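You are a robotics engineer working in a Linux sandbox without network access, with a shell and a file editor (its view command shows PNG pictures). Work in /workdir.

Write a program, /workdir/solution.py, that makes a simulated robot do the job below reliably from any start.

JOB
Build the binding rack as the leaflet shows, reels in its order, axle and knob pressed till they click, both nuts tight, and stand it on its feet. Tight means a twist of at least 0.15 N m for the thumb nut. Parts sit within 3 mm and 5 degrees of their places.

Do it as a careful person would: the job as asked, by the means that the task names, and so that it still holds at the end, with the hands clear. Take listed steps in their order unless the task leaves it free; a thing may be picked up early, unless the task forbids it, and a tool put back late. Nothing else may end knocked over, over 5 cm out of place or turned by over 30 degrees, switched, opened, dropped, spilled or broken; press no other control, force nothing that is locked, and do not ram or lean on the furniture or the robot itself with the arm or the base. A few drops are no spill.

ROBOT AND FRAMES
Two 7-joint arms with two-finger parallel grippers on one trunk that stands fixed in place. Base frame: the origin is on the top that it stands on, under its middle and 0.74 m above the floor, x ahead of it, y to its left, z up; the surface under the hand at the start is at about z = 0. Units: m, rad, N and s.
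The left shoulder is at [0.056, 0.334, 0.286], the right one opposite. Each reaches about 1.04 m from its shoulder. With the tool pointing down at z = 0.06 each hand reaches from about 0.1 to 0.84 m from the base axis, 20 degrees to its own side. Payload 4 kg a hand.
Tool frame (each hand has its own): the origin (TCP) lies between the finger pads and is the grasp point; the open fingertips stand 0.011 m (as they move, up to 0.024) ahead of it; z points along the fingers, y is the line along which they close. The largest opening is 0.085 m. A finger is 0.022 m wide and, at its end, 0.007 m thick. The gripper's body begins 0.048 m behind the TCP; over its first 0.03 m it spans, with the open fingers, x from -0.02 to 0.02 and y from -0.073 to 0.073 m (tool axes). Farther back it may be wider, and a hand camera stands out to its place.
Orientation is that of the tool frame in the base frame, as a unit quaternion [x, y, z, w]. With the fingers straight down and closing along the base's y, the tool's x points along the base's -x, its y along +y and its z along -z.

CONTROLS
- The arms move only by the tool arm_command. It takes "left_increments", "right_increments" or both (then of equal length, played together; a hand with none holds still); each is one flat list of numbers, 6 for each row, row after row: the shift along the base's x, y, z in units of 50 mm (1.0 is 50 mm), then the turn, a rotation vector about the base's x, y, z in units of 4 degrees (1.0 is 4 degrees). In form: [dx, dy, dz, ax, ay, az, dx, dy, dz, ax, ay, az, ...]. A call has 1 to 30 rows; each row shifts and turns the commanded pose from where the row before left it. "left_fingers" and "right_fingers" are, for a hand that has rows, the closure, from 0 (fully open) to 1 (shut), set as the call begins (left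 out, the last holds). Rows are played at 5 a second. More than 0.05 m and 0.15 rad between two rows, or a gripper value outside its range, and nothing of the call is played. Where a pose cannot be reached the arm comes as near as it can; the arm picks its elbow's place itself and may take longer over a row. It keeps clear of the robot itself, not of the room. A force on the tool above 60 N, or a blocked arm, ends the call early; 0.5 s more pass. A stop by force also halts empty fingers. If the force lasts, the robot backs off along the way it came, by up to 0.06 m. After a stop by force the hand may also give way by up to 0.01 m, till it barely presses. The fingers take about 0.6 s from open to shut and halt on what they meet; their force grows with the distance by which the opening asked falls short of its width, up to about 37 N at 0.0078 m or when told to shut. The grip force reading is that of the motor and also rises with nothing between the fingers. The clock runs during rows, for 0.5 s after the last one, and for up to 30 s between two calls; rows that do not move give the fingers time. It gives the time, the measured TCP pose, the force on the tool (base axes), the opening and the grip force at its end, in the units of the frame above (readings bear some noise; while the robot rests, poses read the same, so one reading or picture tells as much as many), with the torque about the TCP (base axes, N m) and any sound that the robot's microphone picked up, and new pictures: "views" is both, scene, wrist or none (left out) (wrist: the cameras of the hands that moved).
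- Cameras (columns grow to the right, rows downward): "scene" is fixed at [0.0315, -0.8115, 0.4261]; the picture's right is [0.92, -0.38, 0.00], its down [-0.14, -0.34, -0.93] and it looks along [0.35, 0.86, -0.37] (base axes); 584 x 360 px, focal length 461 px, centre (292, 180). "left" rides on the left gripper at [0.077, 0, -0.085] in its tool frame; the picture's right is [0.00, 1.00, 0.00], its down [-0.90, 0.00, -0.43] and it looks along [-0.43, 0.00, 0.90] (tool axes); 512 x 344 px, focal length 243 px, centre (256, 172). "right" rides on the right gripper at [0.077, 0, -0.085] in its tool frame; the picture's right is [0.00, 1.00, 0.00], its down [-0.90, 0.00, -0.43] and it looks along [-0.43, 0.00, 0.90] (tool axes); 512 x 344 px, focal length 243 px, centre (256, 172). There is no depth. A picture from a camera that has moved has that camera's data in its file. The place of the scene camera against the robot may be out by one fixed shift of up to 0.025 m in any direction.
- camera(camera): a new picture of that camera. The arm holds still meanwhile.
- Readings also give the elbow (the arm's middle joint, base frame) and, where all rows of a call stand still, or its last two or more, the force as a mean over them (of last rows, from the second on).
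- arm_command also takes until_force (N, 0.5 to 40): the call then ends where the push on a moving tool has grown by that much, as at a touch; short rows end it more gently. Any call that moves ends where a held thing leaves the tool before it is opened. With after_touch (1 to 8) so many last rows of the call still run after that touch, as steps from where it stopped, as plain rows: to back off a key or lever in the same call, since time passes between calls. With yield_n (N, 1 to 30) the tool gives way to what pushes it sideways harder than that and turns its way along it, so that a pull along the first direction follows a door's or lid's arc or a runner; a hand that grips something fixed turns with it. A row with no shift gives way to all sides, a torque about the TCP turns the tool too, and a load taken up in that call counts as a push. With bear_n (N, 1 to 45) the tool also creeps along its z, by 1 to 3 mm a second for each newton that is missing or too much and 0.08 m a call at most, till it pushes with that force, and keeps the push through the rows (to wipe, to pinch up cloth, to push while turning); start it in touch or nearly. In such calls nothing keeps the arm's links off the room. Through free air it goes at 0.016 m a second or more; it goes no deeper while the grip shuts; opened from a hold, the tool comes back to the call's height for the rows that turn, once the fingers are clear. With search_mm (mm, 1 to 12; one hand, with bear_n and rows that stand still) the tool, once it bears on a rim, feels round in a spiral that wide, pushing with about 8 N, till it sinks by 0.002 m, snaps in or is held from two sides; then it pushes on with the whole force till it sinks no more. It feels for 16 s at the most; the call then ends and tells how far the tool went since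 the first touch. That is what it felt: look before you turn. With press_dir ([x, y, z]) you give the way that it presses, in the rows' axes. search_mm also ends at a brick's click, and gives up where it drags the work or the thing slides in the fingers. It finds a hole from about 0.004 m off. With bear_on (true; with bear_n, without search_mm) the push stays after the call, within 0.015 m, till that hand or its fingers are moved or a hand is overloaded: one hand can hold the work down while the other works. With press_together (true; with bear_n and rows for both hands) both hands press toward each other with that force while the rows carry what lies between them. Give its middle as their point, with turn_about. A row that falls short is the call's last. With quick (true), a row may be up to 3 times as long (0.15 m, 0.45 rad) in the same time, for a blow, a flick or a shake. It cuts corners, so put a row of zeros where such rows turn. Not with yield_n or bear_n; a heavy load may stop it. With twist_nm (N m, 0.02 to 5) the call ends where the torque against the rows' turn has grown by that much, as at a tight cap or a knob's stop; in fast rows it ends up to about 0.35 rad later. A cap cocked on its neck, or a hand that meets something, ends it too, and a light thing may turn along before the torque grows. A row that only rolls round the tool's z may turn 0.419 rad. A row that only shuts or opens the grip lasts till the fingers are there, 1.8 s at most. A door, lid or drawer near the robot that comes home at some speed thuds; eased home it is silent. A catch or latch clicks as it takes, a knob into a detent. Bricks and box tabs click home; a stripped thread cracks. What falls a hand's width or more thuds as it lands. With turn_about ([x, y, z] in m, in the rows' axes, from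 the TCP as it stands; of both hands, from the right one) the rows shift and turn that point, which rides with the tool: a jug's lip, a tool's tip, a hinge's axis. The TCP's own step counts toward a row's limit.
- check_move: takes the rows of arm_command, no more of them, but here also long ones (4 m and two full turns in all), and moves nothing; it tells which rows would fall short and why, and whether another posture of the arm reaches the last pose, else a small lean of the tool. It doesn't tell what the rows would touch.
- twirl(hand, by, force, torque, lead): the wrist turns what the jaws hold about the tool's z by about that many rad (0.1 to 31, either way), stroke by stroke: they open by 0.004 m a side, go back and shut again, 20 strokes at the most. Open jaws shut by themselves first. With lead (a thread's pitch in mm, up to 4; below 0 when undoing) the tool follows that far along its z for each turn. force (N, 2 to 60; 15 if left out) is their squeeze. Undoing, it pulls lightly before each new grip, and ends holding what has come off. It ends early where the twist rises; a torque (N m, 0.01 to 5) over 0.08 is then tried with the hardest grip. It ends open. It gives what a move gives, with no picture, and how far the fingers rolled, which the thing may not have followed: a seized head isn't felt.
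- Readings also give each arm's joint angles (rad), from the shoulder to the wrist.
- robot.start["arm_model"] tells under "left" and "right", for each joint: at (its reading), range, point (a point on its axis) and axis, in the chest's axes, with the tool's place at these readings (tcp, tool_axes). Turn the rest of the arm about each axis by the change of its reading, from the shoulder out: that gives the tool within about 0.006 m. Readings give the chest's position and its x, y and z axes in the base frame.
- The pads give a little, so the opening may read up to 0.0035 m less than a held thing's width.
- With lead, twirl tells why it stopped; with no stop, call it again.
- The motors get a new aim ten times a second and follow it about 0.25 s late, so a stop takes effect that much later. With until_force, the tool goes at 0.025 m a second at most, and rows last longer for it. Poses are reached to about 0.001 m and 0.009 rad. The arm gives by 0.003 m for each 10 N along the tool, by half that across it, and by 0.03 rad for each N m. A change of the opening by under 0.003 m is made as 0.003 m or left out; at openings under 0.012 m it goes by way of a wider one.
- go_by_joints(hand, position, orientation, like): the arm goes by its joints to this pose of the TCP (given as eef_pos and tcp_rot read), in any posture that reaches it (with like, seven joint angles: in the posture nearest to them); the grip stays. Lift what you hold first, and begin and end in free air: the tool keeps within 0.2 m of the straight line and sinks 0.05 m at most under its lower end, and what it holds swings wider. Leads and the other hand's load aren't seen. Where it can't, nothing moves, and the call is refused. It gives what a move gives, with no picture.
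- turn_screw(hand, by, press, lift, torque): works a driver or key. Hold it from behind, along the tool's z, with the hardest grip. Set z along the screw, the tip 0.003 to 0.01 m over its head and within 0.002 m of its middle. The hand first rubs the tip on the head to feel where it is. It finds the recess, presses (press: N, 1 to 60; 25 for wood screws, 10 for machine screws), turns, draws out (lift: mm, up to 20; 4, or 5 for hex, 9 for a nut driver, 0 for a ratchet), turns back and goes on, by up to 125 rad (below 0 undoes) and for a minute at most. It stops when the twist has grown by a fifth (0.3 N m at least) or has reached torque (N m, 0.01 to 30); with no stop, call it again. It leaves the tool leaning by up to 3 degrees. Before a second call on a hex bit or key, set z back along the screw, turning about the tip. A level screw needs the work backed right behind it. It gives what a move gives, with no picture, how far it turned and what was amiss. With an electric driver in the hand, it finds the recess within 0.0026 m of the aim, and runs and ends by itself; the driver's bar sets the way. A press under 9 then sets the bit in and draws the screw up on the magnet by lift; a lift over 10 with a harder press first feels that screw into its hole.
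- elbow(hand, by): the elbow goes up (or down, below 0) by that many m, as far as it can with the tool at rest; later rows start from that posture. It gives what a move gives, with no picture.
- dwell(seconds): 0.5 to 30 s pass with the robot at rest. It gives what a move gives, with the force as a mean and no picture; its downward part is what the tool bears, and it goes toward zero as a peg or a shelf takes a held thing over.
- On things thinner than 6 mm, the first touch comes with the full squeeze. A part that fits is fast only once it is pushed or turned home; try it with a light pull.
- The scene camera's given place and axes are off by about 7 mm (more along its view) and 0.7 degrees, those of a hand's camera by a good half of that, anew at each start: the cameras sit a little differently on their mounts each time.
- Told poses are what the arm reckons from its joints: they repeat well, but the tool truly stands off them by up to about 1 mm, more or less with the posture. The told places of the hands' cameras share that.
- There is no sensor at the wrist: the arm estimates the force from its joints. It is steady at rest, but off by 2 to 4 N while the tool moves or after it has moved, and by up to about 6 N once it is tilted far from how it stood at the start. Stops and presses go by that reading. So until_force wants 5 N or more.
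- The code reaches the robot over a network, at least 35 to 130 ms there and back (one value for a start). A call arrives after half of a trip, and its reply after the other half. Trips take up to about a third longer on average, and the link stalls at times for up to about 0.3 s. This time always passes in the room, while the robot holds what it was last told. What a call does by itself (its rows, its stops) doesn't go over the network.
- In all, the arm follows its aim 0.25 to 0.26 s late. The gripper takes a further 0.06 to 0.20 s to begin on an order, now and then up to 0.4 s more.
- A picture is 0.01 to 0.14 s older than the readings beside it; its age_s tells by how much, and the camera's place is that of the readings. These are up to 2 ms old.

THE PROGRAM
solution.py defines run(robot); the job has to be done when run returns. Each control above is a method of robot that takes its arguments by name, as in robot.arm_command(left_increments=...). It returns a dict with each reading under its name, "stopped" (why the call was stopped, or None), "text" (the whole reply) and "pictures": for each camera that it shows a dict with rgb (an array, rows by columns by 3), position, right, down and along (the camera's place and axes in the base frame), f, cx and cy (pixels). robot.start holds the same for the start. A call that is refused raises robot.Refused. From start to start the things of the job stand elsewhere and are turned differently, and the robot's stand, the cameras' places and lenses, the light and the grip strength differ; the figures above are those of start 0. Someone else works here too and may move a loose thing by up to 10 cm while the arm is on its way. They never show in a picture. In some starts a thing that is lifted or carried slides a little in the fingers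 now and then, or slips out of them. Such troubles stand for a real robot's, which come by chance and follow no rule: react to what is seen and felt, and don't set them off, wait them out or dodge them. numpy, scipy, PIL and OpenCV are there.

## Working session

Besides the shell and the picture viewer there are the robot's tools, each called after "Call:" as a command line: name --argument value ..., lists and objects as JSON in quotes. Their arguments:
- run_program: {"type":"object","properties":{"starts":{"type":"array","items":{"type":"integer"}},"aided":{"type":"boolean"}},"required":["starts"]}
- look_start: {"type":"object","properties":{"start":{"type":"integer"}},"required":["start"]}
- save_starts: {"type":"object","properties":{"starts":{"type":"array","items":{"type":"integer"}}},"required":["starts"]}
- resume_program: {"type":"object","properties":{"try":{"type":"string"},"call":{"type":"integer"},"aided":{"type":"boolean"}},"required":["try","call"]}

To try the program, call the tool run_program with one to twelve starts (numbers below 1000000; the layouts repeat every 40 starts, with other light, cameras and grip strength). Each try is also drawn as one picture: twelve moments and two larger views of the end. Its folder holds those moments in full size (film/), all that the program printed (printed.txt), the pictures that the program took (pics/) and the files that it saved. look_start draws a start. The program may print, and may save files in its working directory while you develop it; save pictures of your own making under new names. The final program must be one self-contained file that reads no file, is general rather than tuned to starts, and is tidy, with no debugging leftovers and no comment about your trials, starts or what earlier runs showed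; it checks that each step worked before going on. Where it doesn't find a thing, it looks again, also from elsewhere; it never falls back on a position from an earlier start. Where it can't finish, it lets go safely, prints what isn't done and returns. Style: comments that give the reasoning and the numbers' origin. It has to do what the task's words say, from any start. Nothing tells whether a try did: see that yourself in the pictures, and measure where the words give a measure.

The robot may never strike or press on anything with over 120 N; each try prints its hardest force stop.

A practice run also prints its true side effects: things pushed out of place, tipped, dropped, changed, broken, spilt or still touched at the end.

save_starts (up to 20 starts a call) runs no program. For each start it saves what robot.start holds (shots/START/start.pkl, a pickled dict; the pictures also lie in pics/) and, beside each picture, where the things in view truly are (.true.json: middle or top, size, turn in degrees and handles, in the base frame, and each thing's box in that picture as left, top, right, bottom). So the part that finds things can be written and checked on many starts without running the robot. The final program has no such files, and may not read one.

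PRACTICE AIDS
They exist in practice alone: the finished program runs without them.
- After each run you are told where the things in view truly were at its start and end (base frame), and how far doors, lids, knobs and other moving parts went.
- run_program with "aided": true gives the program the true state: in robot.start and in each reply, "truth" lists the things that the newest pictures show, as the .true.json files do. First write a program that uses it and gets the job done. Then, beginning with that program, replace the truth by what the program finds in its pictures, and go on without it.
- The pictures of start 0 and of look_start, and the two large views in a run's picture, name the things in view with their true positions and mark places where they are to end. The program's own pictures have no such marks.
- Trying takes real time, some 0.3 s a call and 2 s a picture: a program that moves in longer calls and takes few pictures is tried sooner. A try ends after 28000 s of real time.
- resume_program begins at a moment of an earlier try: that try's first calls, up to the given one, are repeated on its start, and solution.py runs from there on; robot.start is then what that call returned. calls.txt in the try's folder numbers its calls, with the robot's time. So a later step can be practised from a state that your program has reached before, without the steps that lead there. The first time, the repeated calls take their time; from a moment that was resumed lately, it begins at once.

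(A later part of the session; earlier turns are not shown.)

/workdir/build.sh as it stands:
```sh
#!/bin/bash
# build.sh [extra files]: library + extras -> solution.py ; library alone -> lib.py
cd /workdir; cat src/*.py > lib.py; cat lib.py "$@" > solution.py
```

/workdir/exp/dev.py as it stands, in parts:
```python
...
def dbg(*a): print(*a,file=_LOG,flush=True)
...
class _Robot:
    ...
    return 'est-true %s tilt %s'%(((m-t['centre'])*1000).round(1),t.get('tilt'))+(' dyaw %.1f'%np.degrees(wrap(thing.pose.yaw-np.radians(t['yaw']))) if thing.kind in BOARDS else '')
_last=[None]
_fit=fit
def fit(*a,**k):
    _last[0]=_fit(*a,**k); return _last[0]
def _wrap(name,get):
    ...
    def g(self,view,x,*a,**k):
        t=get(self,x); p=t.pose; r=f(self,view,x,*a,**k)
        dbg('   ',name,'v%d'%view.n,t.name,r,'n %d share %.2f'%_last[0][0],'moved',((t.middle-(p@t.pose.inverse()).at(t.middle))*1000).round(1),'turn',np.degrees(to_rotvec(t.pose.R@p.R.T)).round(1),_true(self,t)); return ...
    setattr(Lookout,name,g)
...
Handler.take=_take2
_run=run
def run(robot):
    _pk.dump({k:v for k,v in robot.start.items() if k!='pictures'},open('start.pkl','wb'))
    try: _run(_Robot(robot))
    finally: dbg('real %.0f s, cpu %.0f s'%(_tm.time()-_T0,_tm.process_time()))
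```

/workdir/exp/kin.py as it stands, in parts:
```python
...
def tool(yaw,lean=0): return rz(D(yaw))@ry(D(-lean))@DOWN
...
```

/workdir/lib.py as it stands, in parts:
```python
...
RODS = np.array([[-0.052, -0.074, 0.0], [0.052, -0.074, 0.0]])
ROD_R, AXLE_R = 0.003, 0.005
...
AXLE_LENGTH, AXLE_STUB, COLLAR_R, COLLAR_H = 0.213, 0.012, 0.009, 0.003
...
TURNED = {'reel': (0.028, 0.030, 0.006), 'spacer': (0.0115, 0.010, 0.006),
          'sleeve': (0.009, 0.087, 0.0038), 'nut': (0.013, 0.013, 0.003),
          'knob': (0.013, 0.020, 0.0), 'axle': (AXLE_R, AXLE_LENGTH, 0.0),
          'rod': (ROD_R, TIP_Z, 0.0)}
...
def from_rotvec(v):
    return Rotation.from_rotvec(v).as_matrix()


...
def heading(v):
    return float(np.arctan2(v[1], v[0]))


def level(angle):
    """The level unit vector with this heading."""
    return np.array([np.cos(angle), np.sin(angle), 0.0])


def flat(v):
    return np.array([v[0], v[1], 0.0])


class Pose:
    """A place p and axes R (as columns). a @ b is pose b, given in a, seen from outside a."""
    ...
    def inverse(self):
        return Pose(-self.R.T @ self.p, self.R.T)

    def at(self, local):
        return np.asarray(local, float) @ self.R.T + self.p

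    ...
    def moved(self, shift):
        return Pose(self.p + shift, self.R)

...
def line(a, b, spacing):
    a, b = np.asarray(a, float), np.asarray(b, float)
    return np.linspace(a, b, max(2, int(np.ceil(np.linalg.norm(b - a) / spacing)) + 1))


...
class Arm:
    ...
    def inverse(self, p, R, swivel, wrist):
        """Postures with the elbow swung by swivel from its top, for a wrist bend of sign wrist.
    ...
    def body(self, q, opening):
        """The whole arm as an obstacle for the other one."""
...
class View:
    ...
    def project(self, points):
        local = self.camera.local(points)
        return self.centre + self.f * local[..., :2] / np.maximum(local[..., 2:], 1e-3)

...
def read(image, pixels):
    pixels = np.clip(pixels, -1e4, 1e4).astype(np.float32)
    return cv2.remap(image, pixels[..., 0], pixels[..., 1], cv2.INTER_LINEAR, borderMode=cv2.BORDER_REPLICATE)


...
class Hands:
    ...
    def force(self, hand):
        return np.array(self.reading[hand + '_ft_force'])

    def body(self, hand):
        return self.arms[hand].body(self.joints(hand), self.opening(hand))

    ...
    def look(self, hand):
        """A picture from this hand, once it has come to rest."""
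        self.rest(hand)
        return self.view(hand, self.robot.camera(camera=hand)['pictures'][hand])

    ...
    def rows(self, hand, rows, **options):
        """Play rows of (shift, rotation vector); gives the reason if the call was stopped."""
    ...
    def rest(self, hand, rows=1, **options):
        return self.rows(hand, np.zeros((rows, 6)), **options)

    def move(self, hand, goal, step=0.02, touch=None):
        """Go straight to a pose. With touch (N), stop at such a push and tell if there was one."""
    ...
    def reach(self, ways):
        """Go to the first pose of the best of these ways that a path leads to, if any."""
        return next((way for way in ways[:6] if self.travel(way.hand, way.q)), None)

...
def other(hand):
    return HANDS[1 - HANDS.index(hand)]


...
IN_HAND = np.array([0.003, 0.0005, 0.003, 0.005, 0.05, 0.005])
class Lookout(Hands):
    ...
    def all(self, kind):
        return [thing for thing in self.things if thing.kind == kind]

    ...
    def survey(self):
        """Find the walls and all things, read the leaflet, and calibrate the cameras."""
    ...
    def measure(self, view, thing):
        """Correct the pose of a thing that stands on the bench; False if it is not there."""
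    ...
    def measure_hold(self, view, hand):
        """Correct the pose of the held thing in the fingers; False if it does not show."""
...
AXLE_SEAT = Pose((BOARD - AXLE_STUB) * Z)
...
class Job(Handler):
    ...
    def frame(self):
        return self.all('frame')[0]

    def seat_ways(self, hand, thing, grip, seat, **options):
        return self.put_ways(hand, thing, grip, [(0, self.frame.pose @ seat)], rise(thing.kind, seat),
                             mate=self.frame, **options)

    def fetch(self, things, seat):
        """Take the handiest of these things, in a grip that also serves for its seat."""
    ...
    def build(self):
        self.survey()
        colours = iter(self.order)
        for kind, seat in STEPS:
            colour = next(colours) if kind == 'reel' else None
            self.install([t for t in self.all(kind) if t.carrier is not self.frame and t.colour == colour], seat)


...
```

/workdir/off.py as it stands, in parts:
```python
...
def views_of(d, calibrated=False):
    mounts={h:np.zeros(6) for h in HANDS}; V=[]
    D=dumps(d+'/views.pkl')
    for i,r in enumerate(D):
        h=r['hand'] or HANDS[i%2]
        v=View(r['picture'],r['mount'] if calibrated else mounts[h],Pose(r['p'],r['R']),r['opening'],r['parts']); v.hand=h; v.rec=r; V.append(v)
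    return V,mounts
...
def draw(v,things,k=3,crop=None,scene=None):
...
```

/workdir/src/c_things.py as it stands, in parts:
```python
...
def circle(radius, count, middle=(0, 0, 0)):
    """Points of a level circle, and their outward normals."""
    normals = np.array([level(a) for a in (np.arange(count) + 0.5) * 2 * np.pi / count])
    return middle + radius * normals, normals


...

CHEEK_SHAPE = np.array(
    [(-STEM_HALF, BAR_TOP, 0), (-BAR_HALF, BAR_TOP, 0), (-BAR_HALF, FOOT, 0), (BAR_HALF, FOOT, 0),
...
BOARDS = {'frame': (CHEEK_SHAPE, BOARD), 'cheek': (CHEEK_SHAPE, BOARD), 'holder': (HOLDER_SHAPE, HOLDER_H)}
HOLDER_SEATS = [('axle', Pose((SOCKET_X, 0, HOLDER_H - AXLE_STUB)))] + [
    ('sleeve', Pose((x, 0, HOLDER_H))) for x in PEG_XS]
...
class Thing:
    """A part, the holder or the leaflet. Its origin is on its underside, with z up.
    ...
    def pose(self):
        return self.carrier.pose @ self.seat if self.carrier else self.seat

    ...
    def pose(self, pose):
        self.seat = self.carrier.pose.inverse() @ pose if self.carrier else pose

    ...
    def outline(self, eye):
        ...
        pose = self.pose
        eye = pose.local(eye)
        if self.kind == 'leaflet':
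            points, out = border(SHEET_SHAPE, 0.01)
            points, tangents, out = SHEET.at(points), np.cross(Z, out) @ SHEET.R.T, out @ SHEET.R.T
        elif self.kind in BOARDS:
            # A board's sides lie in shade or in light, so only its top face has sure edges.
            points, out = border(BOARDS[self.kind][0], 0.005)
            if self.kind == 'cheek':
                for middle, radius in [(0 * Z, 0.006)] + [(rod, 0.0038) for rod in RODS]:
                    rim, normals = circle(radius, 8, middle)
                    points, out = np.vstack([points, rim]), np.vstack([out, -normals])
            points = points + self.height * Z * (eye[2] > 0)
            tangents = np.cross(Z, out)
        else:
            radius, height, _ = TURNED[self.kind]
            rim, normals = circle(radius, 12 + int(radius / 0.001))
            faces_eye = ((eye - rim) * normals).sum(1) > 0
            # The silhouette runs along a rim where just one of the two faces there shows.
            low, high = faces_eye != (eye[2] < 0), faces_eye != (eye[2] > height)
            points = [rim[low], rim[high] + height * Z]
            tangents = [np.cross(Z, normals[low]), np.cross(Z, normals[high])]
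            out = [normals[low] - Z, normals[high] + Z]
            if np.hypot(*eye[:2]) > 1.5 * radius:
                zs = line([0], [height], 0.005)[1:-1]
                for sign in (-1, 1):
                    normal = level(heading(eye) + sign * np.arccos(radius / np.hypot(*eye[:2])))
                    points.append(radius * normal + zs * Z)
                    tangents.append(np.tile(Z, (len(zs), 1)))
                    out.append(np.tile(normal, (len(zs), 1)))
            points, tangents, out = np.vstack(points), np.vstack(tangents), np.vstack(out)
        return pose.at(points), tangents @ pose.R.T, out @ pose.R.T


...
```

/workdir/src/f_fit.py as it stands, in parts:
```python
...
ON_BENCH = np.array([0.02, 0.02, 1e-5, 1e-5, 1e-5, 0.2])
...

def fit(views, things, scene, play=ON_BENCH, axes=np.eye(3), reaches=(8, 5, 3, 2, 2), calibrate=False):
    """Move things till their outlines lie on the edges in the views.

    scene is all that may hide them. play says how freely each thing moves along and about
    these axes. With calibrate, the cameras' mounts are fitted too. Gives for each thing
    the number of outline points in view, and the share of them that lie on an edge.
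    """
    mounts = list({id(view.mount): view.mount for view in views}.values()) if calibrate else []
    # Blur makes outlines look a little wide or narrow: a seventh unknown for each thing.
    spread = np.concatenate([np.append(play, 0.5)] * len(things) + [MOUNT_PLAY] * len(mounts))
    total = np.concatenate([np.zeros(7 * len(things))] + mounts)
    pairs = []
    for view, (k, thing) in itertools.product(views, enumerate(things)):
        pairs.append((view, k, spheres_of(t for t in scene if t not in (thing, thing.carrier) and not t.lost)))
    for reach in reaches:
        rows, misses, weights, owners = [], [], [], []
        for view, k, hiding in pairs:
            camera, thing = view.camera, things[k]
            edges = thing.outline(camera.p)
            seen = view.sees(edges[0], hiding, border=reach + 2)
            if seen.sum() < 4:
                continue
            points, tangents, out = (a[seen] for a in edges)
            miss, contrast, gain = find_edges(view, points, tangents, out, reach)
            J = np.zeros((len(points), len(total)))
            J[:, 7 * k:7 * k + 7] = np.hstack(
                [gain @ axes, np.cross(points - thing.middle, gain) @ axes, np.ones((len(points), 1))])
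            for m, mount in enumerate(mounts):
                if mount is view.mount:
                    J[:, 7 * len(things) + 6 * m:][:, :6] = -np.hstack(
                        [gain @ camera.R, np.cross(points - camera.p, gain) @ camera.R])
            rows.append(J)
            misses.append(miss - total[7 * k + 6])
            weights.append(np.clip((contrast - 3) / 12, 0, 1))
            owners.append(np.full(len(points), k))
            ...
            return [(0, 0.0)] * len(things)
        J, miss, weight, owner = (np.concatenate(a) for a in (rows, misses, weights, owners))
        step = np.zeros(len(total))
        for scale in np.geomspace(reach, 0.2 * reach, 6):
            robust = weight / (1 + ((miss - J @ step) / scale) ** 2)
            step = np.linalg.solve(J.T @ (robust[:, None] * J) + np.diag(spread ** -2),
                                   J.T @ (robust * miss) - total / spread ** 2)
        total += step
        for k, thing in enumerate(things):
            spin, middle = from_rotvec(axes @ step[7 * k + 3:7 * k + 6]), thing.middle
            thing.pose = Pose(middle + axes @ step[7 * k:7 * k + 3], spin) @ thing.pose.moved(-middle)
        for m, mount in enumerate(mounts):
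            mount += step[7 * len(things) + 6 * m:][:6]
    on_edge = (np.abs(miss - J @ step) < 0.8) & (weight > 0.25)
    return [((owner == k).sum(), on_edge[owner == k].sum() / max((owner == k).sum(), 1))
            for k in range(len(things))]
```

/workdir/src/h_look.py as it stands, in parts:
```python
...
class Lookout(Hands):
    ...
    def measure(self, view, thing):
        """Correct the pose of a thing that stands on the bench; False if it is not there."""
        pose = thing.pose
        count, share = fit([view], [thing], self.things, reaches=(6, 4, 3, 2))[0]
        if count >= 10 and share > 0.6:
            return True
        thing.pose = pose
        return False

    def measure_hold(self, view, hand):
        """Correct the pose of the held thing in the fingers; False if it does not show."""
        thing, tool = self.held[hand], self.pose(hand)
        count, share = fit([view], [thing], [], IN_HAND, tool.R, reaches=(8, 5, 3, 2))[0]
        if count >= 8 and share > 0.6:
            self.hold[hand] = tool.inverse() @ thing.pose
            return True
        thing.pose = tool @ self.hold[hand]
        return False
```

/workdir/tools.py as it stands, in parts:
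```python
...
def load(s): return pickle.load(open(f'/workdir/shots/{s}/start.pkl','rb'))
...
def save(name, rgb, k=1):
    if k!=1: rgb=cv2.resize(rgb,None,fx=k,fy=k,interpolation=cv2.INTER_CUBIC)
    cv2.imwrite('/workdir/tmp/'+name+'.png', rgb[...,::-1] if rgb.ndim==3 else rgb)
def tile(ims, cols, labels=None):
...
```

View /workdir/tmp/a.png

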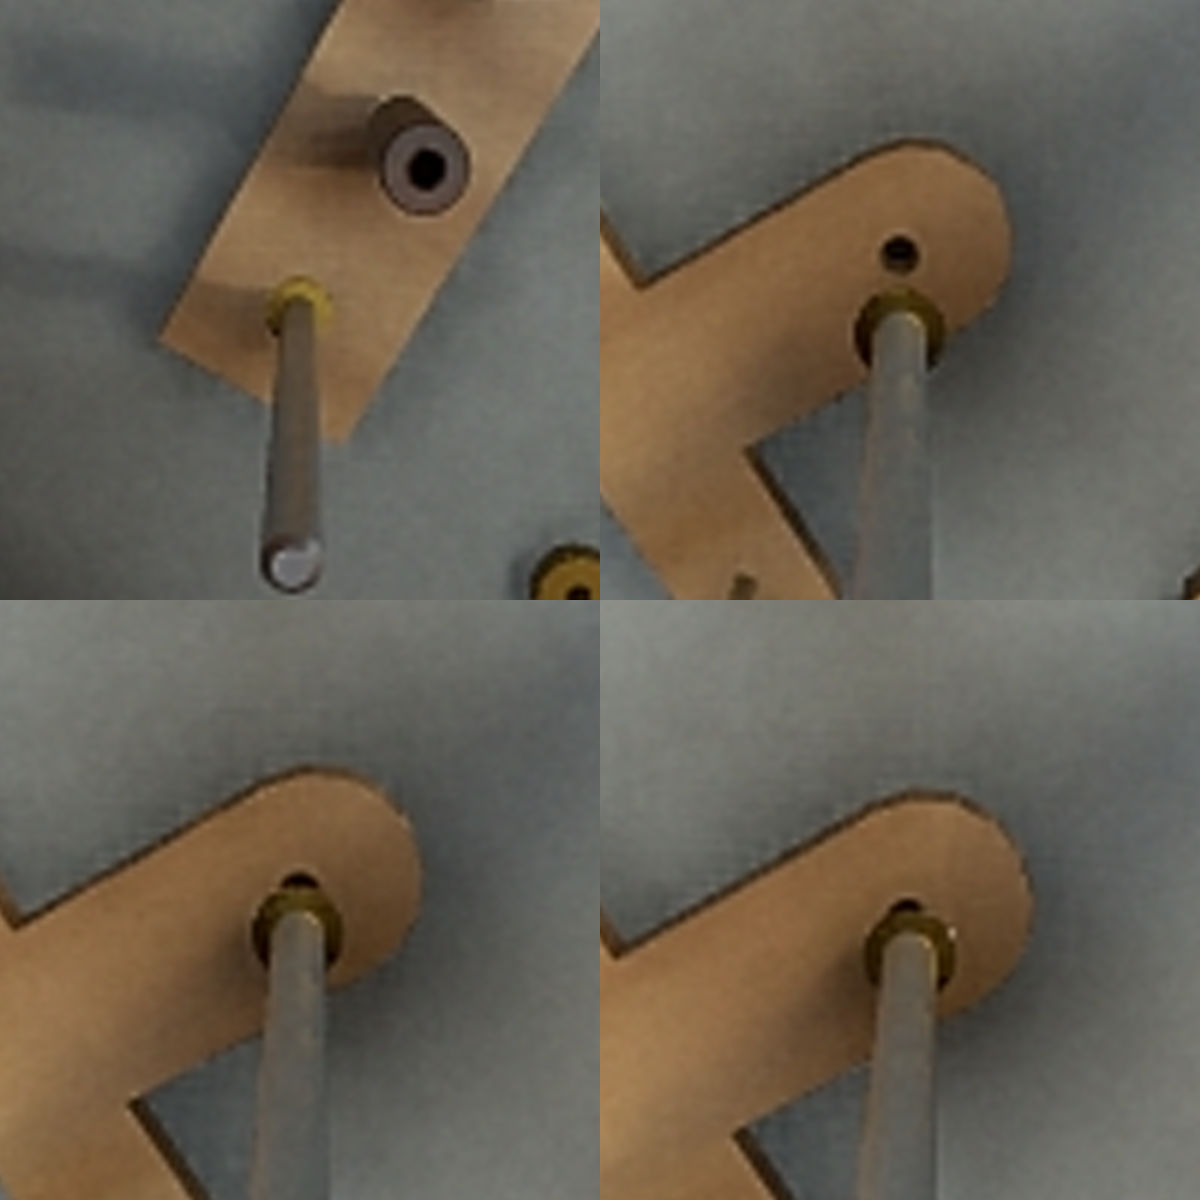

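```bash
cd /workdir && python - <<'E'
import re
s=open('src/c_things.py').read()
old=s[s.index("            radius, height, _ = TURNED[self.kind]\n            rim, normals = circle(radius, 12"):s.index("        return pose.at(points), tangents")]
new='''            pieces = AXLE_PIECES if self.kind == 'axle' else [(TURNED[self.kind][0], 0, self.height)]
            points, tangents, out = map(np.vstack, zip(*(cylinder_outline(eye, *p) for p in pieces)))
            if self.kind == 'axle':
                # The shaft hides the far part of the collar.
                behind = (points @ flat(eye) < 0) & (np.abs(points @ level(heading(eye) + np.pi / 2)) < 0.007)
                keep = ~behind | (points[:, 2] > AXLE_STUB + COLLAR_H)
                points, tangents, out = points[keep], tangents[keep], out[keep]
'''
s=s.replace(old,new)
s=s.replace('''            if self.kind == 'cheek':
                for middle, radius in [(0 * Z, 0.006)] + [(rod, 0.0038) for rod in RODS]:
                    rim, normals = circle(radius, 8, middle)
                    points, out = np.vstack([points, rim]), np.vstack([out, -normals])
''','''            for middle, radius in HOLES[self.kind] * (not self.riders):
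                rim, normals = circle(radius, 10, middle)
                points, out = np.vstack([points, rim]), np.vstack([out, -normals])
''')
s=s.replace('''CHEEK_SHAPE = np.array(''','''def cylinder_outline(eye, radius, bottom, top):
    """The silhouette of an upright cylinder: points, tangents and directions out of it."""
    rim, normals = circle(radius, 12 + int(radius / 0.001))
    faces_eye = ((eye - rim) * normals).sum(1) > 0
    # It runs along a rim where just one of the two faces there shows.
    low, high = faces_eye != (eye[2] < bottom), faces_eye != (eye[2] > top)
    points = [rim[low] + bottom * Z, rim[high] + top * Z]
    tangents = [np.cross(Z, normals[low]), np.cross(Z, normals[high])]
    out = [normals[low] - Z, normals[high] + Z]
    if np.hypot(*eye[:2]) > 1.5 * radius:
        zs = line([bottom], [top], 0.005)[1:-1]
        for sign in (-1, 1):
            normal = level(heading(eye) + sign * np.arccos(radius / np.hypot(*eye[:2])))
            points.append(radius * normal + zs * Z)
            tangents.append(np.tile(Z, (len(zs), 1)))
            out.append(np.tile(normal, (len(zs), 1)))
    return np.vstack(points), np.vstack(tangents), np.vstack(out)


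CHEEK_SHAPE = np.array(''',1)
s=s.replace('''HOLDER_SEATS = [''','''HOLES = {'frame': [(0 * Z, 0.0042)], 'cheek': [(0 * Z, 0.006)] + [(rod, 0.0038) for rod in RODS], 'holder': []}
AXLE_PIECES = [(COLLAR_R, AXLE_STUB, AXLE_STUB + COLLAR_H), (AXLE_R, AXLE_STUB + COLLAR_H, AXLE_LENGTH)]
HOLDER_SEATS = [''',1)
open('src/c_things.py','w').write(s)
E
./build.sh exp/dev.py
cat > tmp/a1.py <<'E'
from off import *
V,m=views_of('runs/011_start0',True)
ims=[]
for v in V[-4:]:
    T=[Thing(k,Pose(p,R)) for k,n,p,R,l in v.rec['things']]
    ax=[t for t in T if t.kind=='axle'][0]; fr=[t for t in T if t.kind=='frame'][0]
    p0=ax.pose.p; f0=fr.pose.p
    if v.rec['n']>30:
        print(fit([v],[ax],[],IN_HAND,v.tool.R,reaches=(8,5,3,2)), fit([v],[fr],T,reaches=(6,4,3,2)))
    else: print(fit([v],[ax],[],reaches=(8,5,3,2)))
    print(v.rec['n'],ax.pose.p,(ax.pose.p-p0)*1000,(fr.pose.p-f0)*1000,(ax.pose.p-fr.pose.p)*1000, ax.pose.R[:,2], [ (t['centre'],t.get('tilt')) for t in v.rec['truth'] if t['name'] in('reel axle',)],ax.middle)
    im=draw(v,[ax,fr],6)
    c=((v.project(ax.pose.p)+0.5)*6).astype(int)
    ims.append(im[max(c[1]-300,0):c[1]+300,c[0]-300:c[0]+300])
save('a',tile(ims,2))
E
./py tmp/a1.py
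```

```text
[(np.int64(110), np.float64(0.8272727272727273))]
29 [0.4751 0.3894 0.004 ] [ 0.8312 -0.1844 -0.    ] [0. 0. 0.] [216.1472 324.1385   4.0012] [0. 0. 1.] [([0.473, 0.39, 0.11], 0)] [0.4751 0.3894 0.1105]
[(np.int64(82), np.float64(0.8536585365853658))] [(np.int64(94), np.float64(0.9893617021276596))]
40 [0.2616 0.07   0.0487] [ 1.9609  3.8206 -1.7586] [ 0.4035  0.4376 -0.    ] [ 2.2441  4.3049 48.7438] [-0.0199 -0.0499  0.9986] [([0.26, 0.068, 0.157], 0)] [0.2595 0.0647 0.1551]
[(np.int64(78), np.float64(0.8589743589743589))] [(np.int64(83), np.float64(0.9759036144578314))]
46 [0.2604 0.0666 0.019 ] [1.0543 0.9475 0.0764] [-0.0435 -0.207   0.    ] [ 1.0559  1.1604 19.0169] [-0.0067 -0.0074  0.9999] [([0.26, 0.068, 0.125], 0)] [0.2596 0.0658 0.1255]
[(np.int64(75), np.float64(0.8533333333333334))] [(np.int64(82), np.float64(0.9878048780487805))]
50 [0.2614 0.0694 0.01  ] [2.1232 7.3171 0.3815] [-0.0748 -0.1377 -0.    ] [ 2.1074  3.8528 10.0146] [-0.0149 -0.0461  0.9988] [([0.26, 0.066, 0.121], 1)] [0.2598 0.0645 0.1164]
```

View /workdir/tmp/a.png

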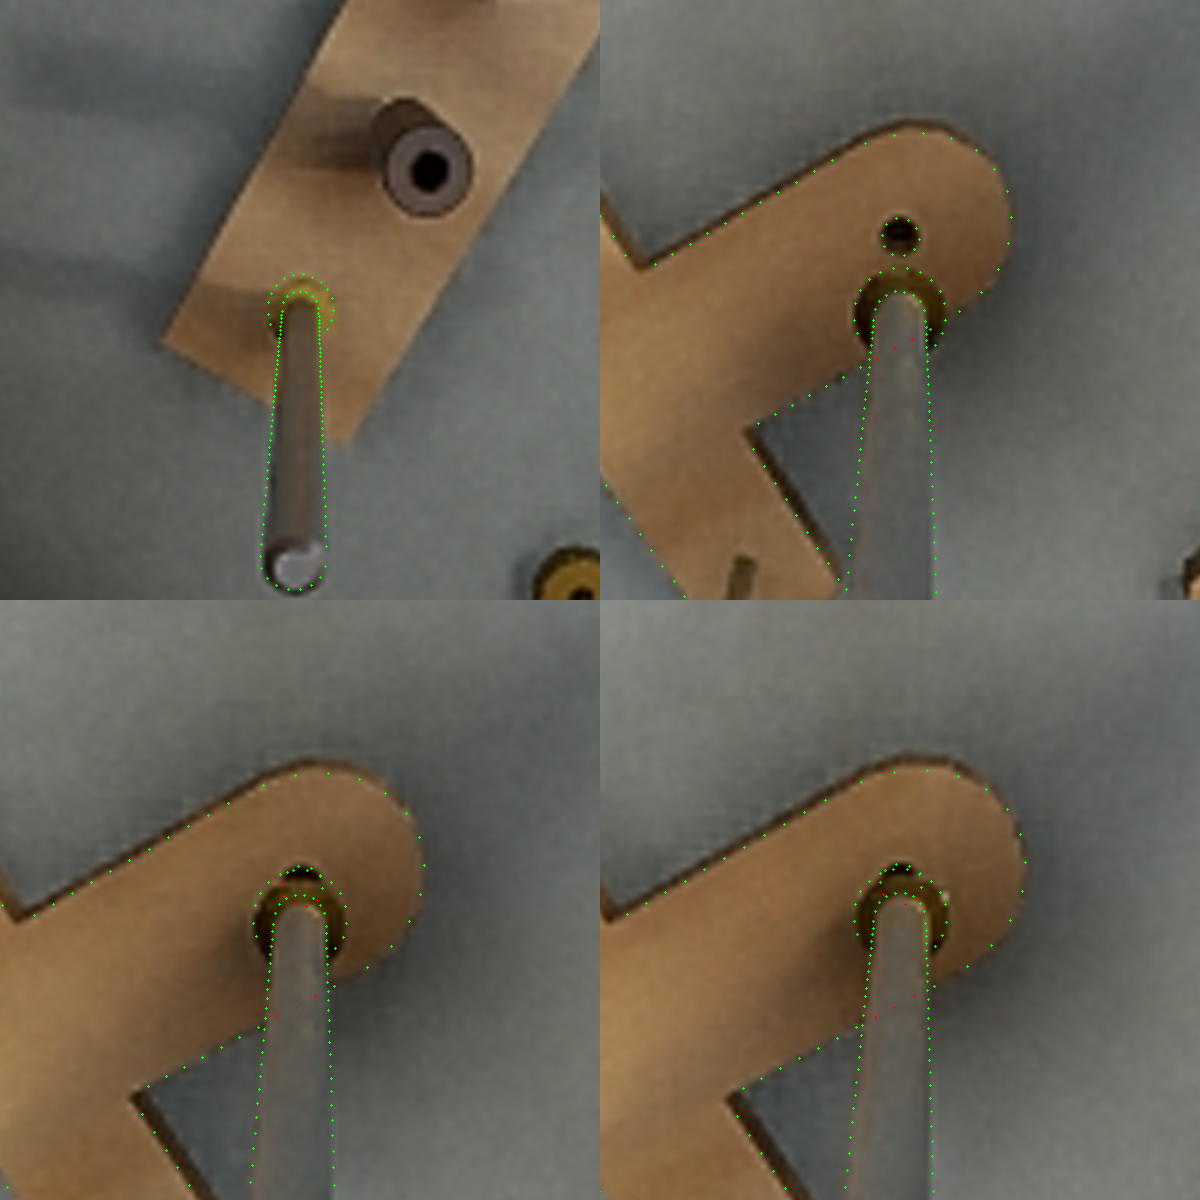

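```bash
cd /workdir && python - <<'E'
s=open('src/f_fit.py').read()
s=s.replace("play=ON_BENCH, axes=np.eye(3), reaches","play=ON_BENCH, tool=None, reaches")
s=s.replace('''    scene is all that may hide them. play says how freely each thing moves along and about
    these axes. With calibrate, the cameras' mounts are fitted too. Gives for each thing
    the number of outline points in view, and the share of them that lie on an edge.
    """
''','''    scene is all that may hide them. play says how freely each thing moves along and about
    the base's axes, or those of the tool that holds it. With calibrate, the cameras' mounts
    are fitted too. Gives for each thing the number of outline points in view, and the share
    of them that lie on an edge.
    """
    axes = tool.R if tool else np.eye(3)
    pivots = [tool.p if tool else thing.middle for thing in things]
''')
s=s.replace("np.cross(points - thing.middle, gain)","np.cross(points - pivots[k], gain)")
s=s.replace('''        for k, thing in enumerate(things):
            spin, middle = from_rotvec(axes @ step[7 * k + 3:7 * k + 6]), thing.middle
            thing.pose = Pose(middle + axes @ step[7 * k:7 * k + 3], spin) @ thing.pose.moved(-middle)
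''','''        for k, (thing, pivot) in enumerate(zip(things, pivots)):
            shift, spin = axes @ step[7 * k:7 * k + 3], from_rotvec(axes @ step[7 * k + 3:7 * k + 6])
            thing.pose = Pose(pivot + shift, spin) @ thing.pose.moved(-pivot)
            pivots[k] = pivot + shift
''')
open('src/f_fit.py','w').write(s)
s=open('src/h_look.py').read()
s=s.replace("IN_HAND, tool.R, reaches","IN_HAND, tool, reaches")
open('src/h_look.py','w').write(s)
s=open('src/c_things.py').read()
s=s.replace('''                # The shaft hides the far part of the collar.
                behind = (points @ flat(eye) < 0) & (np.abs(points @ level(heading(eye) + np.pi / 2)) < 0.007)
                keep = ~behind | (points[:, 2] > AXLE_STUB + COLLAR_H)
''','''                # The shaft hides the far part of the collar. Its own sides, steel against
                # grey, are too vague to outvote the collar, so only their ends count.
                behind = (points @ flat(eye) < 0) & (np.abs(points @ level(heading(eye) + np.pi / 2)) < 0.007)
                up = points[:, 2] - AXLE_STUB - COLLAR_H
                keep = np.where(up > 0, (up < 0.03) | (points[:, 2] > AXLE_LENGTH - 0.015), ~behind)
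''')
open('src/c_things.py','w').write(s)
s=open('exp/dev.py').read()
s=s.replace('''_run=run
def run(robot):
    _pk.dump({k:v for k,v in robot.start.items() if k!='pictures'},open('start.pkl','wb'))
    try: _run(_Robot(robot))
    finally: dbg('real %.0f s, cpu %.0f s'%(_tm.time()-_T0,_tm.process_time()))''','''import io as _io, base64 as _b64, zlib as _zl, types as _ty, traceback as _tb
class _P(_pk.Pickler):
    def persistent_id(s,o):
        if isinstance(o,(type,_ty.FunctionType)) and globals().get(o.__name__) is o and o.__module__==Pose.__module__: return o.__name__
class _U(_pk.Unpickler):
    def persistent_load(s,n): return globals()[n]
def ckpt(job,label='',**extra):
    d={k:v for k,v in job.__dict__.items() if k not in('robot',)}
    d['reading']={k:v for k,v in job.reading.items() if k not in('pictures','truth')}
    with open('ck_%d.pkl'%_N[0],'wb') as f: _P(f).dump((d,extra))
    dbg('## ckpt',_N[0],label)
def _ck(cls,name):
    if not hasattr(cls,name): return
    f=getattr(cls,name)
    def g(self,*a,**k):
        ckpt(self,name,a=a); return f(self,*a,**k)
    setattr(cls,name,g)
for _n in ('install','lower','tighten','stand_up','press_home'): _ck(Job,_n)
_STATE=None
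def experiment(job,extra): job.build()
_run=run
def run(robot):
    _pk.dump({k:v for k,v in robot.start.items() if k!='pictures'},open('start.pkl','wb'))
    try:
        if _STATE:
            d,extra=_U(_io.BytesIO(_zl.decompress(_b64.b64decode(_STATE[1])))).load(); _N[0]=_STATE[0]
            job=Job.__new__(Job); job.__dict__.update(d); job.robot=_Robot(robot)
            experiment(job,extra)
        else: _run(_Robot(robot))
    except Exception: dbg(_tb.format_exc()); raise
    finally: dbg('real %.0f s, cpu %.0f s'%(_tm.time()-_T0,_tm.process_time()))''')
open('exp/dev.py','w').write(s)
open('resume.sh','w').write('''#!/bin/bash
# usage: resume.sh RUN CALL [experiment.py]
python - "$1" "$2" <<'P' > tmp/state.py
import sys,zlib,base64
print('_STATE=(%s,%r)'%(sys.argv[2],base64.b64encode(zlib.compress(open('runs/%s/ck_%s.pkl'%(sys.argv[1],sys.argv[2]),'rb').read()))))
P
./build.sh exp/dev.py tmp/state.py $3
''')
E
chmod +x resume.sh; ./build.sh exp/dev.py; sed -i 's/IN_HAND,v.tool.R/IN_HAND,v.tool/' tmp/a1.py; ./py tmp/a1.py; sed -n '36,42p' runs/011_start0/calls.txt | cut -c1-100; head -3 runs/011_start0/calls.txt | cut -c1-100
```

```text
[(np.int64(50), np.float64(0.7))]
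29 [0.4744 0.3904 0.004 ] [0.1481 0.7958 0.    ] [0. 0. 0.] [215.4641 325.1187   4.0012] [-0.  0.  1.] [([0.473, 0.39, 0.11], 0)] [0.4744 0.3904 0.1105]
[(np.int64(35), np.float64(1.0))] [(np.int64(94), np.float64(0.9893617021276596))]
40 [0.2613 0.0693 0.0504] [ 1.6535  3.1708 -0.0551] [ 0.4035  0.4376 -0.    ] [ 1.9367  3.655  50.4473] [-0.0068 -0.0188  0.9998] [([0.26, 0.068, 0.157], 0)] [0.2606 0.0673 0.1569]
[(np.int64(35), np.float64(0.8285714285714286))] [(np.int64(84), np.float64(0.9761904761904762))]
46 [0.261  0.0678 0.0189] [ 1.6471  2.072  -0.0491] [-0.0328 -0.2195  0.    ] [ 1.638   2.2975 18.8914] [-0.0106 -0.01    0.9999] [([0.26, 0.068, 0.125], 0)] [0.2598 0.0667 0.1254]
[(np.int64(35), np.float64(0.9142857142857143))] [(np.int64(82), np.float64(0.9878048780487805))]
50 [0.2612 0.0699 0.0098] [1.9801 7.8055 0.204 ] [-0.0748 -0.1377 -0.    ] [1.9642 4.3413 9.837 ] [-0.0068 -0.0316  0.9995] [([0.26, 0.066, 0.121], 1)] [0.2605 0.0665 0.1163]
36 98.9 s arm_command
37 101.4 s go_by_joints
38 103.3 s go_by_joints
39 104.2 s arm_command
40 104.2 s camera
41 105.6 s arm_command
42 106.8 s arm_command
1 13.9 s go_by_joints
2 14.7 s arm_command
3 14.8 s camera
```

```bash
cd /workdir && cat > exp/e20.py <<'E'
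def run(robot):
    job=Job(_Robot(robot)); job.survey()
    ckpt(job,'surveyed')
    hand,grip=job.fetch(job.all('axle'),AXLE_SEAT)
    thing=job.held[hand]; seat=AXLE_SEAT
    way = job.reach(job.seat_ways(hand, thing, grip, seat, hold=job.hold[hand], others=job.body(other(hand))))
    view=job.look(hand); job.measure_hold(view,hand); job.measure(view,job.frame)
    ckpt(job,'over hole',hand=hand)
    dbg(job.reading['left_tcp_rot'],job.reading['left_eef_pos'],job.reading['left_joint angles'],view.told.p,view.told.R)
    def show(l): dbg(l,job.pose(hand).p*1000,thing.pose.p*1000)
    show('start')
    for d in [(0.3,0,0)]*4+[(-0.3,0,0)]*4+[(0,1,0),(0,-1,0),(0,0,-5),(0,0,5),(20,0,0),(-20,0,0)]:
        job.rows(hand,[np.r_[np.array(d)/1000,0,0,0]]); show(d)
        job.rest(hand); show('   rest')
    job.rest(hand,5); show('   rest')
E
./build.sh exp/dev.py exp/e20.py
```

```text
(no output)
```

Call:
run_program --starts '[0]' --aided true

```text
start 0: the program ran to its end; ended at 127 s after 69 calls; force stops 0; side effects: br axle is still touched; picture: runs/012_start0/film.png
truly, at the start (base frame, m): rack frame middle [0.291, 0.066, 0.107], turned 92.0 degrees; spacer ring middle [0.42, -0.174, 0.005], turned 16.0 degrees; binding reel middle [0.168, -0.228, 0.015], turned 67.0 degrees; spacer ring middle [0.197, -0.053, 0.005], turned 90.0 degrees; binding reel middle [0.371, -0.259, 0.015], turned -16.0 degrees; spacer ring middle [0.431, -0.421, 0.005], turned 173.0 degrees; binding reel middle [0.155, -0.135, 0.015], turned 23.0 degrees; spacer ring middle [0.408, 0.02, 0.005], turned -145.0 degrees; binding reel middle [0.374, -0.071, 0.015], turned 26.0 degrees; spacer ring middle [0.236, -0.292, 0.005], turned -77.0 degrees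; rail sleeve middle [0.474, 0.337, 0.06], turned -89.0 degrees; rail sleeve middle [0.475, 0.287, 0.06], turned -89.0 degrees; rail sleeve middle [0.475, 0.237, 0.06], turned -89.0 degrees; rail sleeve middle [0.476, 0.187, 0.06], turned -89.0 degrees; end cheek middle [0.241, 0.253, 0.007], turned -74.0 degrees; reel axle middle [0.473, 0.39, 0.11], turned -89.0 degrees
truly, at the end (base frame, m): rack frame middle [0.291, 0.066, 0.107], turned 92.0 degrees; spacer ring middle [0.42, -0.174, 0.005], turned 16.0 degrees; binding reel middle [0.168, -0.228, 0.015], turned 67.0 degrees; spacer ring middle [0.197, -0.053, 0.005], turned 90.0 degrees; binding reel middle [0.371, -0.259, 0.015], turned -16.0 degrees; spacer ring middle [0.431, -0.421, 0.005], turned 173.0 degrees; binding reel middle [0.155, -0.135, 0.015], turned 23.0 degrees; spacer ring middle [0.408, 0.02, 0.005], turned -145.0 degrees; binding reel middle [0.374, -0.071, 0.015], turned 26.0 degrees; spacer ring middle [0.236, -0.292, 0.005], turned -77.0 degrees; rail sleeve middle [0.474, 0.338, 0.06], turned -89.0 degrees; rail sleeve middle [0.475, 0.288, 0.06], turned -89.0 degrees; rail sleeve middle [0.475, 0.238, 0.06], turned -89.0 degrees; rail sleeve middle [0.476, 0.188, 0.06], turned -89.0 degrees; end cheek middle [0.241, 0.253, 0.007], turned -74.0 degrees; reel axle middle [0.259, 0.067, 0.157], turned -148.0 degrees
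```

```bash
cd /workdir && tail -n +10 runs/012_start0/dev.txt | grep -v arm_c | cut -c1-200
```

```text
  25 t83 go_by r   [ 0.2701 -0.3599  0.4199] F [1.6 0.2 0. ] w 0.0851 dq 0.03 
== take axle [0.4741 0.3896 0.004 ] left lean 0 side -44 cost 0.09
  27 t86 go_by l   [0.4746 0.3896 0.3305] F [-0.3  1.6  0.4] w 0.0239 dq 0.01 
    measure v29 axle True n 50 share 0.74 moved [ 0.8  0.1 -0. ] turn [ 0. -0.  0.] est-true [ 1.8 -0.3  0.5] tilt 0
  37 t101 go_by l   [0.4008 0.1338 0.3234] F [0.7 1.3 0.3] w 0.0097 dq 0.05 
  38 t103 go_by l   [0.2588 0.0652 0.2482] F [ 0.6  1.1 -0.4] w 0.0097 dq 0.04 
    measure_hold v40 axle False n 35 share 0.51 moved [ 0.  0. -0.] turn [0. 0. 0.] est-true [-0.9 -1.   0.4] tilt 0
    measure v40 frame True n 100 share 0.97 moved [ 0.3  0.6 -0. ] turn [ 0. -0.  0.] est-true [1.2 0.7 0. ] tilt 0 dyaw -0.3
## ckpt 40 over hole
[-0.624, 0.782, -0.004, 0.0] [0.2591, 0.0653, 0.2482] [0.887, 0.122, -0.04, 1.932, 0.005, 1.082, 0.866] [ 0.2408 -0.0093  0.3335] [[-0.9751  0.1971  0.1014]
 [ 0.2215  0.8828  0.4143]
 [-0.0078  0.4264 -0.9045]]
start [259.1  65.3 248.2] [259.3858  64.5484  50.9009]
(0.3, 0, 0) [259.1  65.3 248.2] [259.3858  64.5484  50.9009]
   rest [259.1  65.3 248.2] [259.3858  64.5484  50.9009]
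(0.3, 0, 0) [259.1  65.3 248.2] [259.3858  64.5484  50.9009]
   rest [259.1  65.3 248.2] [259.3858  64.5484  50.9009]
(0.3, 0, 0) [259.1  65.3 248.2] [259.3858  64.5484  50.9009]
   rest [259.1  65.3 248.2] [259.3858  64.5484  50.9009]
(0.3, 0, 0) [260.2  64.8 247.9] [260.4858  64.0484  50.6009]
   rest [260.   64.8 248. ] [260.2858  64.0484  50.7009]
(-0.3, 0, 0) [260.   64.8 248. ] [260.2858  64.0484  50.7009]
   rest [260.   64.8 248. ] [260.2858  64.0484  50.7009]
(-0.3, 0, 0) [260.   64.8 248. ] [260.2858  64.0484  50.7009]
   rest [260.   64.8 248. ] [260.2858  64.0484  50.7009]
(-0.3, 0, 0) [259.   65.1 248.5] [259.2858  64.3484  51.2009]
   rest [259.1  65.1 248.4] [259.3858  64.3484  51.1009]
(-0.3, 0, 0) [259.1  65.1 248.4] [259.3858  64.3484  51.1009]
   rest [259.1  65.1 248.4] [259.3858  64.3484  51.1009]
(0, 1, 0) [258.3  66.8 248.2] [258.5858  66.0484  50.9009]
   rest [258.4  66.6 248.2] [258.6858  65.8484  50.9009]
(0, -1, 0) [259.   65.1 247.8] [259.0397  64.6567  50.4998]
   rest [259.   65.3 248. ] [259.2858  64.5484  50.7009]
(0, 0, -5) [259.1  65.1 242.9] [259.3858  64.3484  45.6009]
   rest [259.1  65.2 243. ] [259.3858  64.4484  45.7009]
(0, 0, 5) [258.7  65.4 248.4] [258.9858  64.6484  51.1009]
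   rest [258.7  65.4 248.2] [258.9858  64.6484  50.9009]
(20, 0, 0) [279.3  64.8 247.5] [279.0314  64.1107  50.2007]
   rest [279.1  65.5 248.1] [279.3858  64.7484  50.8009]
(-20, 0, 0) [258.2  64.8 248.3] [257.9943  64.6653  50.9994]
   rest [258.7  65.1 247.9] [257.6934  65.3356  50.602 ]
   rest [258.8  65.1 247.9] [257.7934  65.3356  50.602 ]
```

```bash
cd /workdir && cat > tmp/a1.py <<'E'
from off import *
ims=[]
for run,n in (('012_start0',29),('012_start0',40),('011_start0',40)):
    V,m=views_of('runs/'+run,True)
    v=[v for v in V if v.rec['n']==n][0]
    T=[Thing(k,Pose(p,R)) for k,n,p,R,l in v.rec['things']]
    ax=[t for t in T if t.kind=='axle'][0]; fr=[t for t in T if t.kind=='frame'][0]
    p0=ax.pose.p; f0=fr.pose.p
    c=((v.project(ax.pose.p)+0.5)*6).astype(int)
    ims.append(draw(v,[ax,fr],6)[max(c[1]-200,0):c[1]+300,c[0]-200:c[0]+200])
    if v.rec['n']>30:
        print(fit([v],[ax],[],IN_HAND,v.tool,reaches=(8,5,3,2)), fit([v],[fr],T,reaches=(6,4,3,2)))
    else: print(fit([v],[ax],[],reaches=(8,5,3,2)))
    print(v.rec['n'],ax.pose.p,(ax.pose.p-p0)*1000,(fr.pose.p-f0)*1000,(ax.pose.p-fr.pose.p)*1000, ax.pose.R[:,2], [ (t['centre'],t.get('tilt')) for t in v.rec['truth'] if t['name'] in('reel axle',)],ax.middle)
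    ims.append(draw(v,[ax,fr],6)[max(c[1]-200,0):c[1]+300,c[0]-200:c[0]+200])
save('a',tile(ims[::2]+ims[1::2],3))
E
./py tmp/a1.py
```

```text
[(np.int64(50), np.float64(0.74))]
29 [0.4749 0.3897 0.004 ] [ 0.7857  0.0552 -0.    ] [0. 0. 0.] [215.9312 324.609    4.0004] [-0. -0.  1.] [([0.473, 0.39, 0.11], 0)] [0.4749 0.3897 0.1105]
[(np.int64(35), np.float64(0.5142857142857142))] [(np.int64(97), np.float64(0.9690721649484536))]
40 [0.2597 0.0603 0.0508] [ 0.3638 -4.2914 -0.1239] [ 0.3257  0.625  -0.    ] [ 0.5039 -5.426  50.7779] [-0.0034  0.0243  0.9997] [([0.26, 0.066, 0.157], 0)] [0.2594 0.0628 0.1572]
[(np.int64(35), np.float64(1.0))] [(np.int64(94), np.float64(0.9893617021276596))]
40 [0.2613 0.0693 0.0504] [ 1.6535  3.1708 -0.0551] [ 0.4035  0.4376 -0.    ] [ 1.9367  3.655  50.4473] [-0.0068 -0.0188  0.9998] [([0.26, 0.068, 0.157], 0)] [0.2606 0.0673 0.1569]
```

View /workdir/tmp/a.png

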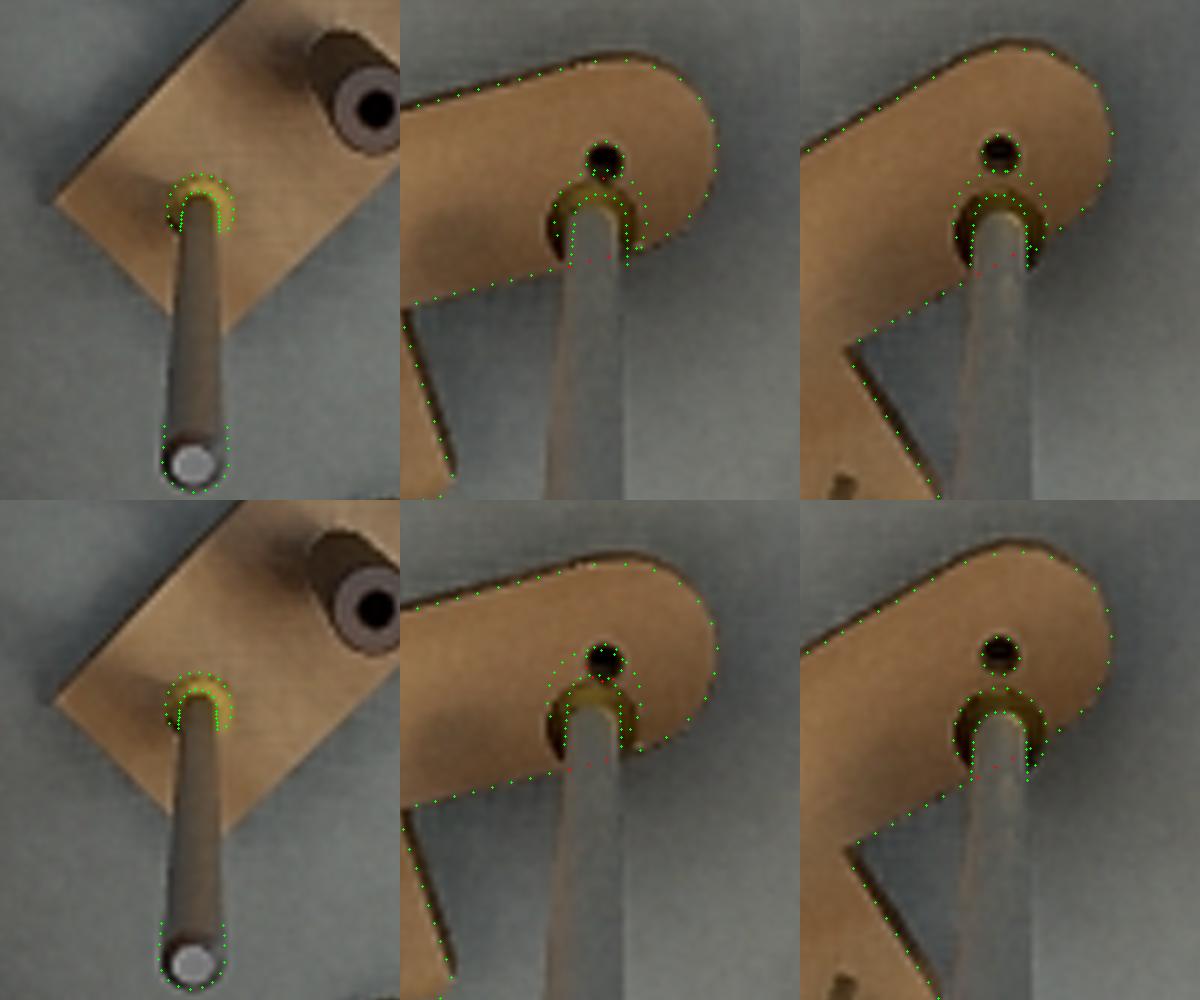

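```bash
cd /workdir && python - <<'E'
s=open('src/f_fit.py').read()
s=s.rstrip('\n')+'''


def refit(view, thing, scene, play=ON_BENCH, tool=None):
    """Correct one thing's pose from one view, if most of its outline is found there.

    A wide search can latch onto a neighbour's edge and a narrow one fall short, so the
    best of three counts.
    """
    before = best = thing.pose
    best_share = 0.6
    for reaches in ((3, 2, 2), (6, 4, 3, 2), (10, 6, 4, 3, 2)):
        thing.pose = before
        count, share = fit([view], [thing], scene, play, tool, reaches)[0]
        if count >= 8 and share > best_share:
            best, best_share = thing.pose, share + 0.05
    thing.pose = best
    return best is not before


'''
open('src/f_fit.py','w').write(s)
s=open('src/h_look.py').read()
a=s.index("        pose = thing.pose\n        count, share = fit([view]"); b=s.index("    def measure_hold")
s=s[:a]+"        return refit(view, thing, self.things)\n\n"+s[b:]
a=s.index("        count, share = fit([view], [thing], [], IN_HAND")
s=s[:a]+'''        found = refit(view, thing, [], IN_HAND, tool)
        self.hold[hand] = tool.inverse() @ thing.pose
        return found


'''
open('src/h_look.py','w').write(s)
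s=open('exp/dev.py').read()
s=s.replace("_last=[None]","_last=[]").replace("_last[0]=_fit(*a,**k); return _last[0]","_last.append(_fit(*a,**k)); return _last[-1]")
s=s.replace("p=t.pose; r=f(","p=t.pose; _last.clear(); r=f(").replace("'n %d share %.2f'%_last[0][0]","' '.join('%d/%.2f'%l[0] for l in _last)")
open('exp/dev.py','w').write(s)
E
cat > exp/e21.py <<'E'
def experiment(job,extra):
    hand=extra['hand']; thing=job.held[hand]
    R=job.pose(hand).R
    def foot_to(p,**k): return job.move(hand,Pose(job.pose(hand).p+p-thing.pose.p,job.pose(hand).R),**k)
    for d in [(x,0) for x in (0,1,-1,2,-2,3,-3)]+[(0,y) for y in (1,-1,2,-2,3,-3)]:
        foot_to(job.frame.pose.p+0.025*Z-0.02*flat(R[:,0]))
        view=job.look(hand); job.measure_hold(view,hand); job.measure(view,job.frame)
        t=job.frame.pose.p+np.r_[d,0]/1000
        foot_to(t+0.019*Z); job.rest(hand)
        o=thing.pose.p-job.frame.pose.p
        job.rows(hand,[[0,0,-0.003,0,0,0]]*5,until_force=7)
        dbg('PROBE',d,'hover',o*1000,'end',(thing.pose.p-job.frame.pose.p)*1000,job.force(hand),job.heard); job.heard.clear()
        job.rows(hand,[[0,0,0.005,0,0,0]]*4)
E
./resume.sh 012_start0 40 exp/e21.py
```

```text
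(no output)
```

Call:
resume_program --try "012_start0" --call 40 --aided true

```text
start 0: the program ran to its end; ended at 198 s after 91 calls; force stops 0; side effects: br axle is still touched; picture: runs/013_start0/film.png
truly, at the start (base frame, m): rack frame middle [0.291, 0.066, 0.107], turned 92.0 degrees; spacer ring middle [0.42, -0.174, 0.005], turned 16.0 degrees; binding reel middle [0.168, -0.228, 0.015], turned 67.0 degrees; spacer ring middle [0.197, -0.053, 0.005], turned 90.0 degrees; binding reel middle [0.371, -0.259, 0.015], turned -16.0 degrees; spacer ring middle [0.431, -0.421, 0.005], turned 173.0 degrees; binding reel middle [0.155, -0.135, 0.015], turned 23.0 degrees; spacer ring middle [0.408, 0.02, 0.005], turned -145.0 degrees; binding reel middle [0.374, -0.071, 0.015], turned 26.0 degrees; spacer ring middle [0.236, -0.292, 0.005], turned -77.0 degrees; rail sleeve middle [0.474, 0.337, 0.06], turned -89.0 degrees; rail sleeve middle [0.475, 0.287, 0.06], turned -89.0 degrees; rail sleeve middle [0.475, 0.237, 0.06], turned -89.0 degrees; rail sleeve middle [0.476, 0.187, 0.06], turned -89.0 degrees; end cheek middle [0.241, 0.253, 0.007], turned -74.0 degrees; reel axle middle [0.473, 0.39, 0.11], turned -89.0 degrees
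truly, at the end (base frame, m): rack frame middle [0.291, 0.066, 0.107], turned 92.0 degrees; spacer ring middle [0.42, -0.174, 0.005], turned 16.0 degrees; binding reel middle [0.168, -0.228, 0.015], turned 67.0 degrees; spacer ring middle [0.197, -0.053, 0.005], turned 90.0 degrees; binding reel middle [0.371, -0.259, 0.015], turned -16.0 degrees; spacer ring middle [0.431, -0.421, 0.005], turned 173.0 degrees; binding reel middle [0.155, -0.135, 0.015], turned 23.0 degrees; spacer ring middle [0.408, 0.02, 0.005], turned -145.0 degrees; binding reel middle [0.374, -0.071, 0.015], turned 26.0 degrees; spacer ring middle [0.236, -0.292, 0.005], turned -77.0 degrees; rail sleeve middle [0.474, 0.338, 0.06], turned -89.0 degrees; rail sleeve middle [0.475, 0.288, 0.06], turned -89.0 degrees; rail sleeve middle [0.475, 0.238, 0.06], turned -89.0 degrees; rail sleeve middle [0.476, 0.188, 0.06], turned -89.0 degrees; end cheek middle [0.241, 0.253, 0.007], turned -74.0 degrees; reel axle middle [0.257, 0.062, 0.141], turned -149.0 degrees
```

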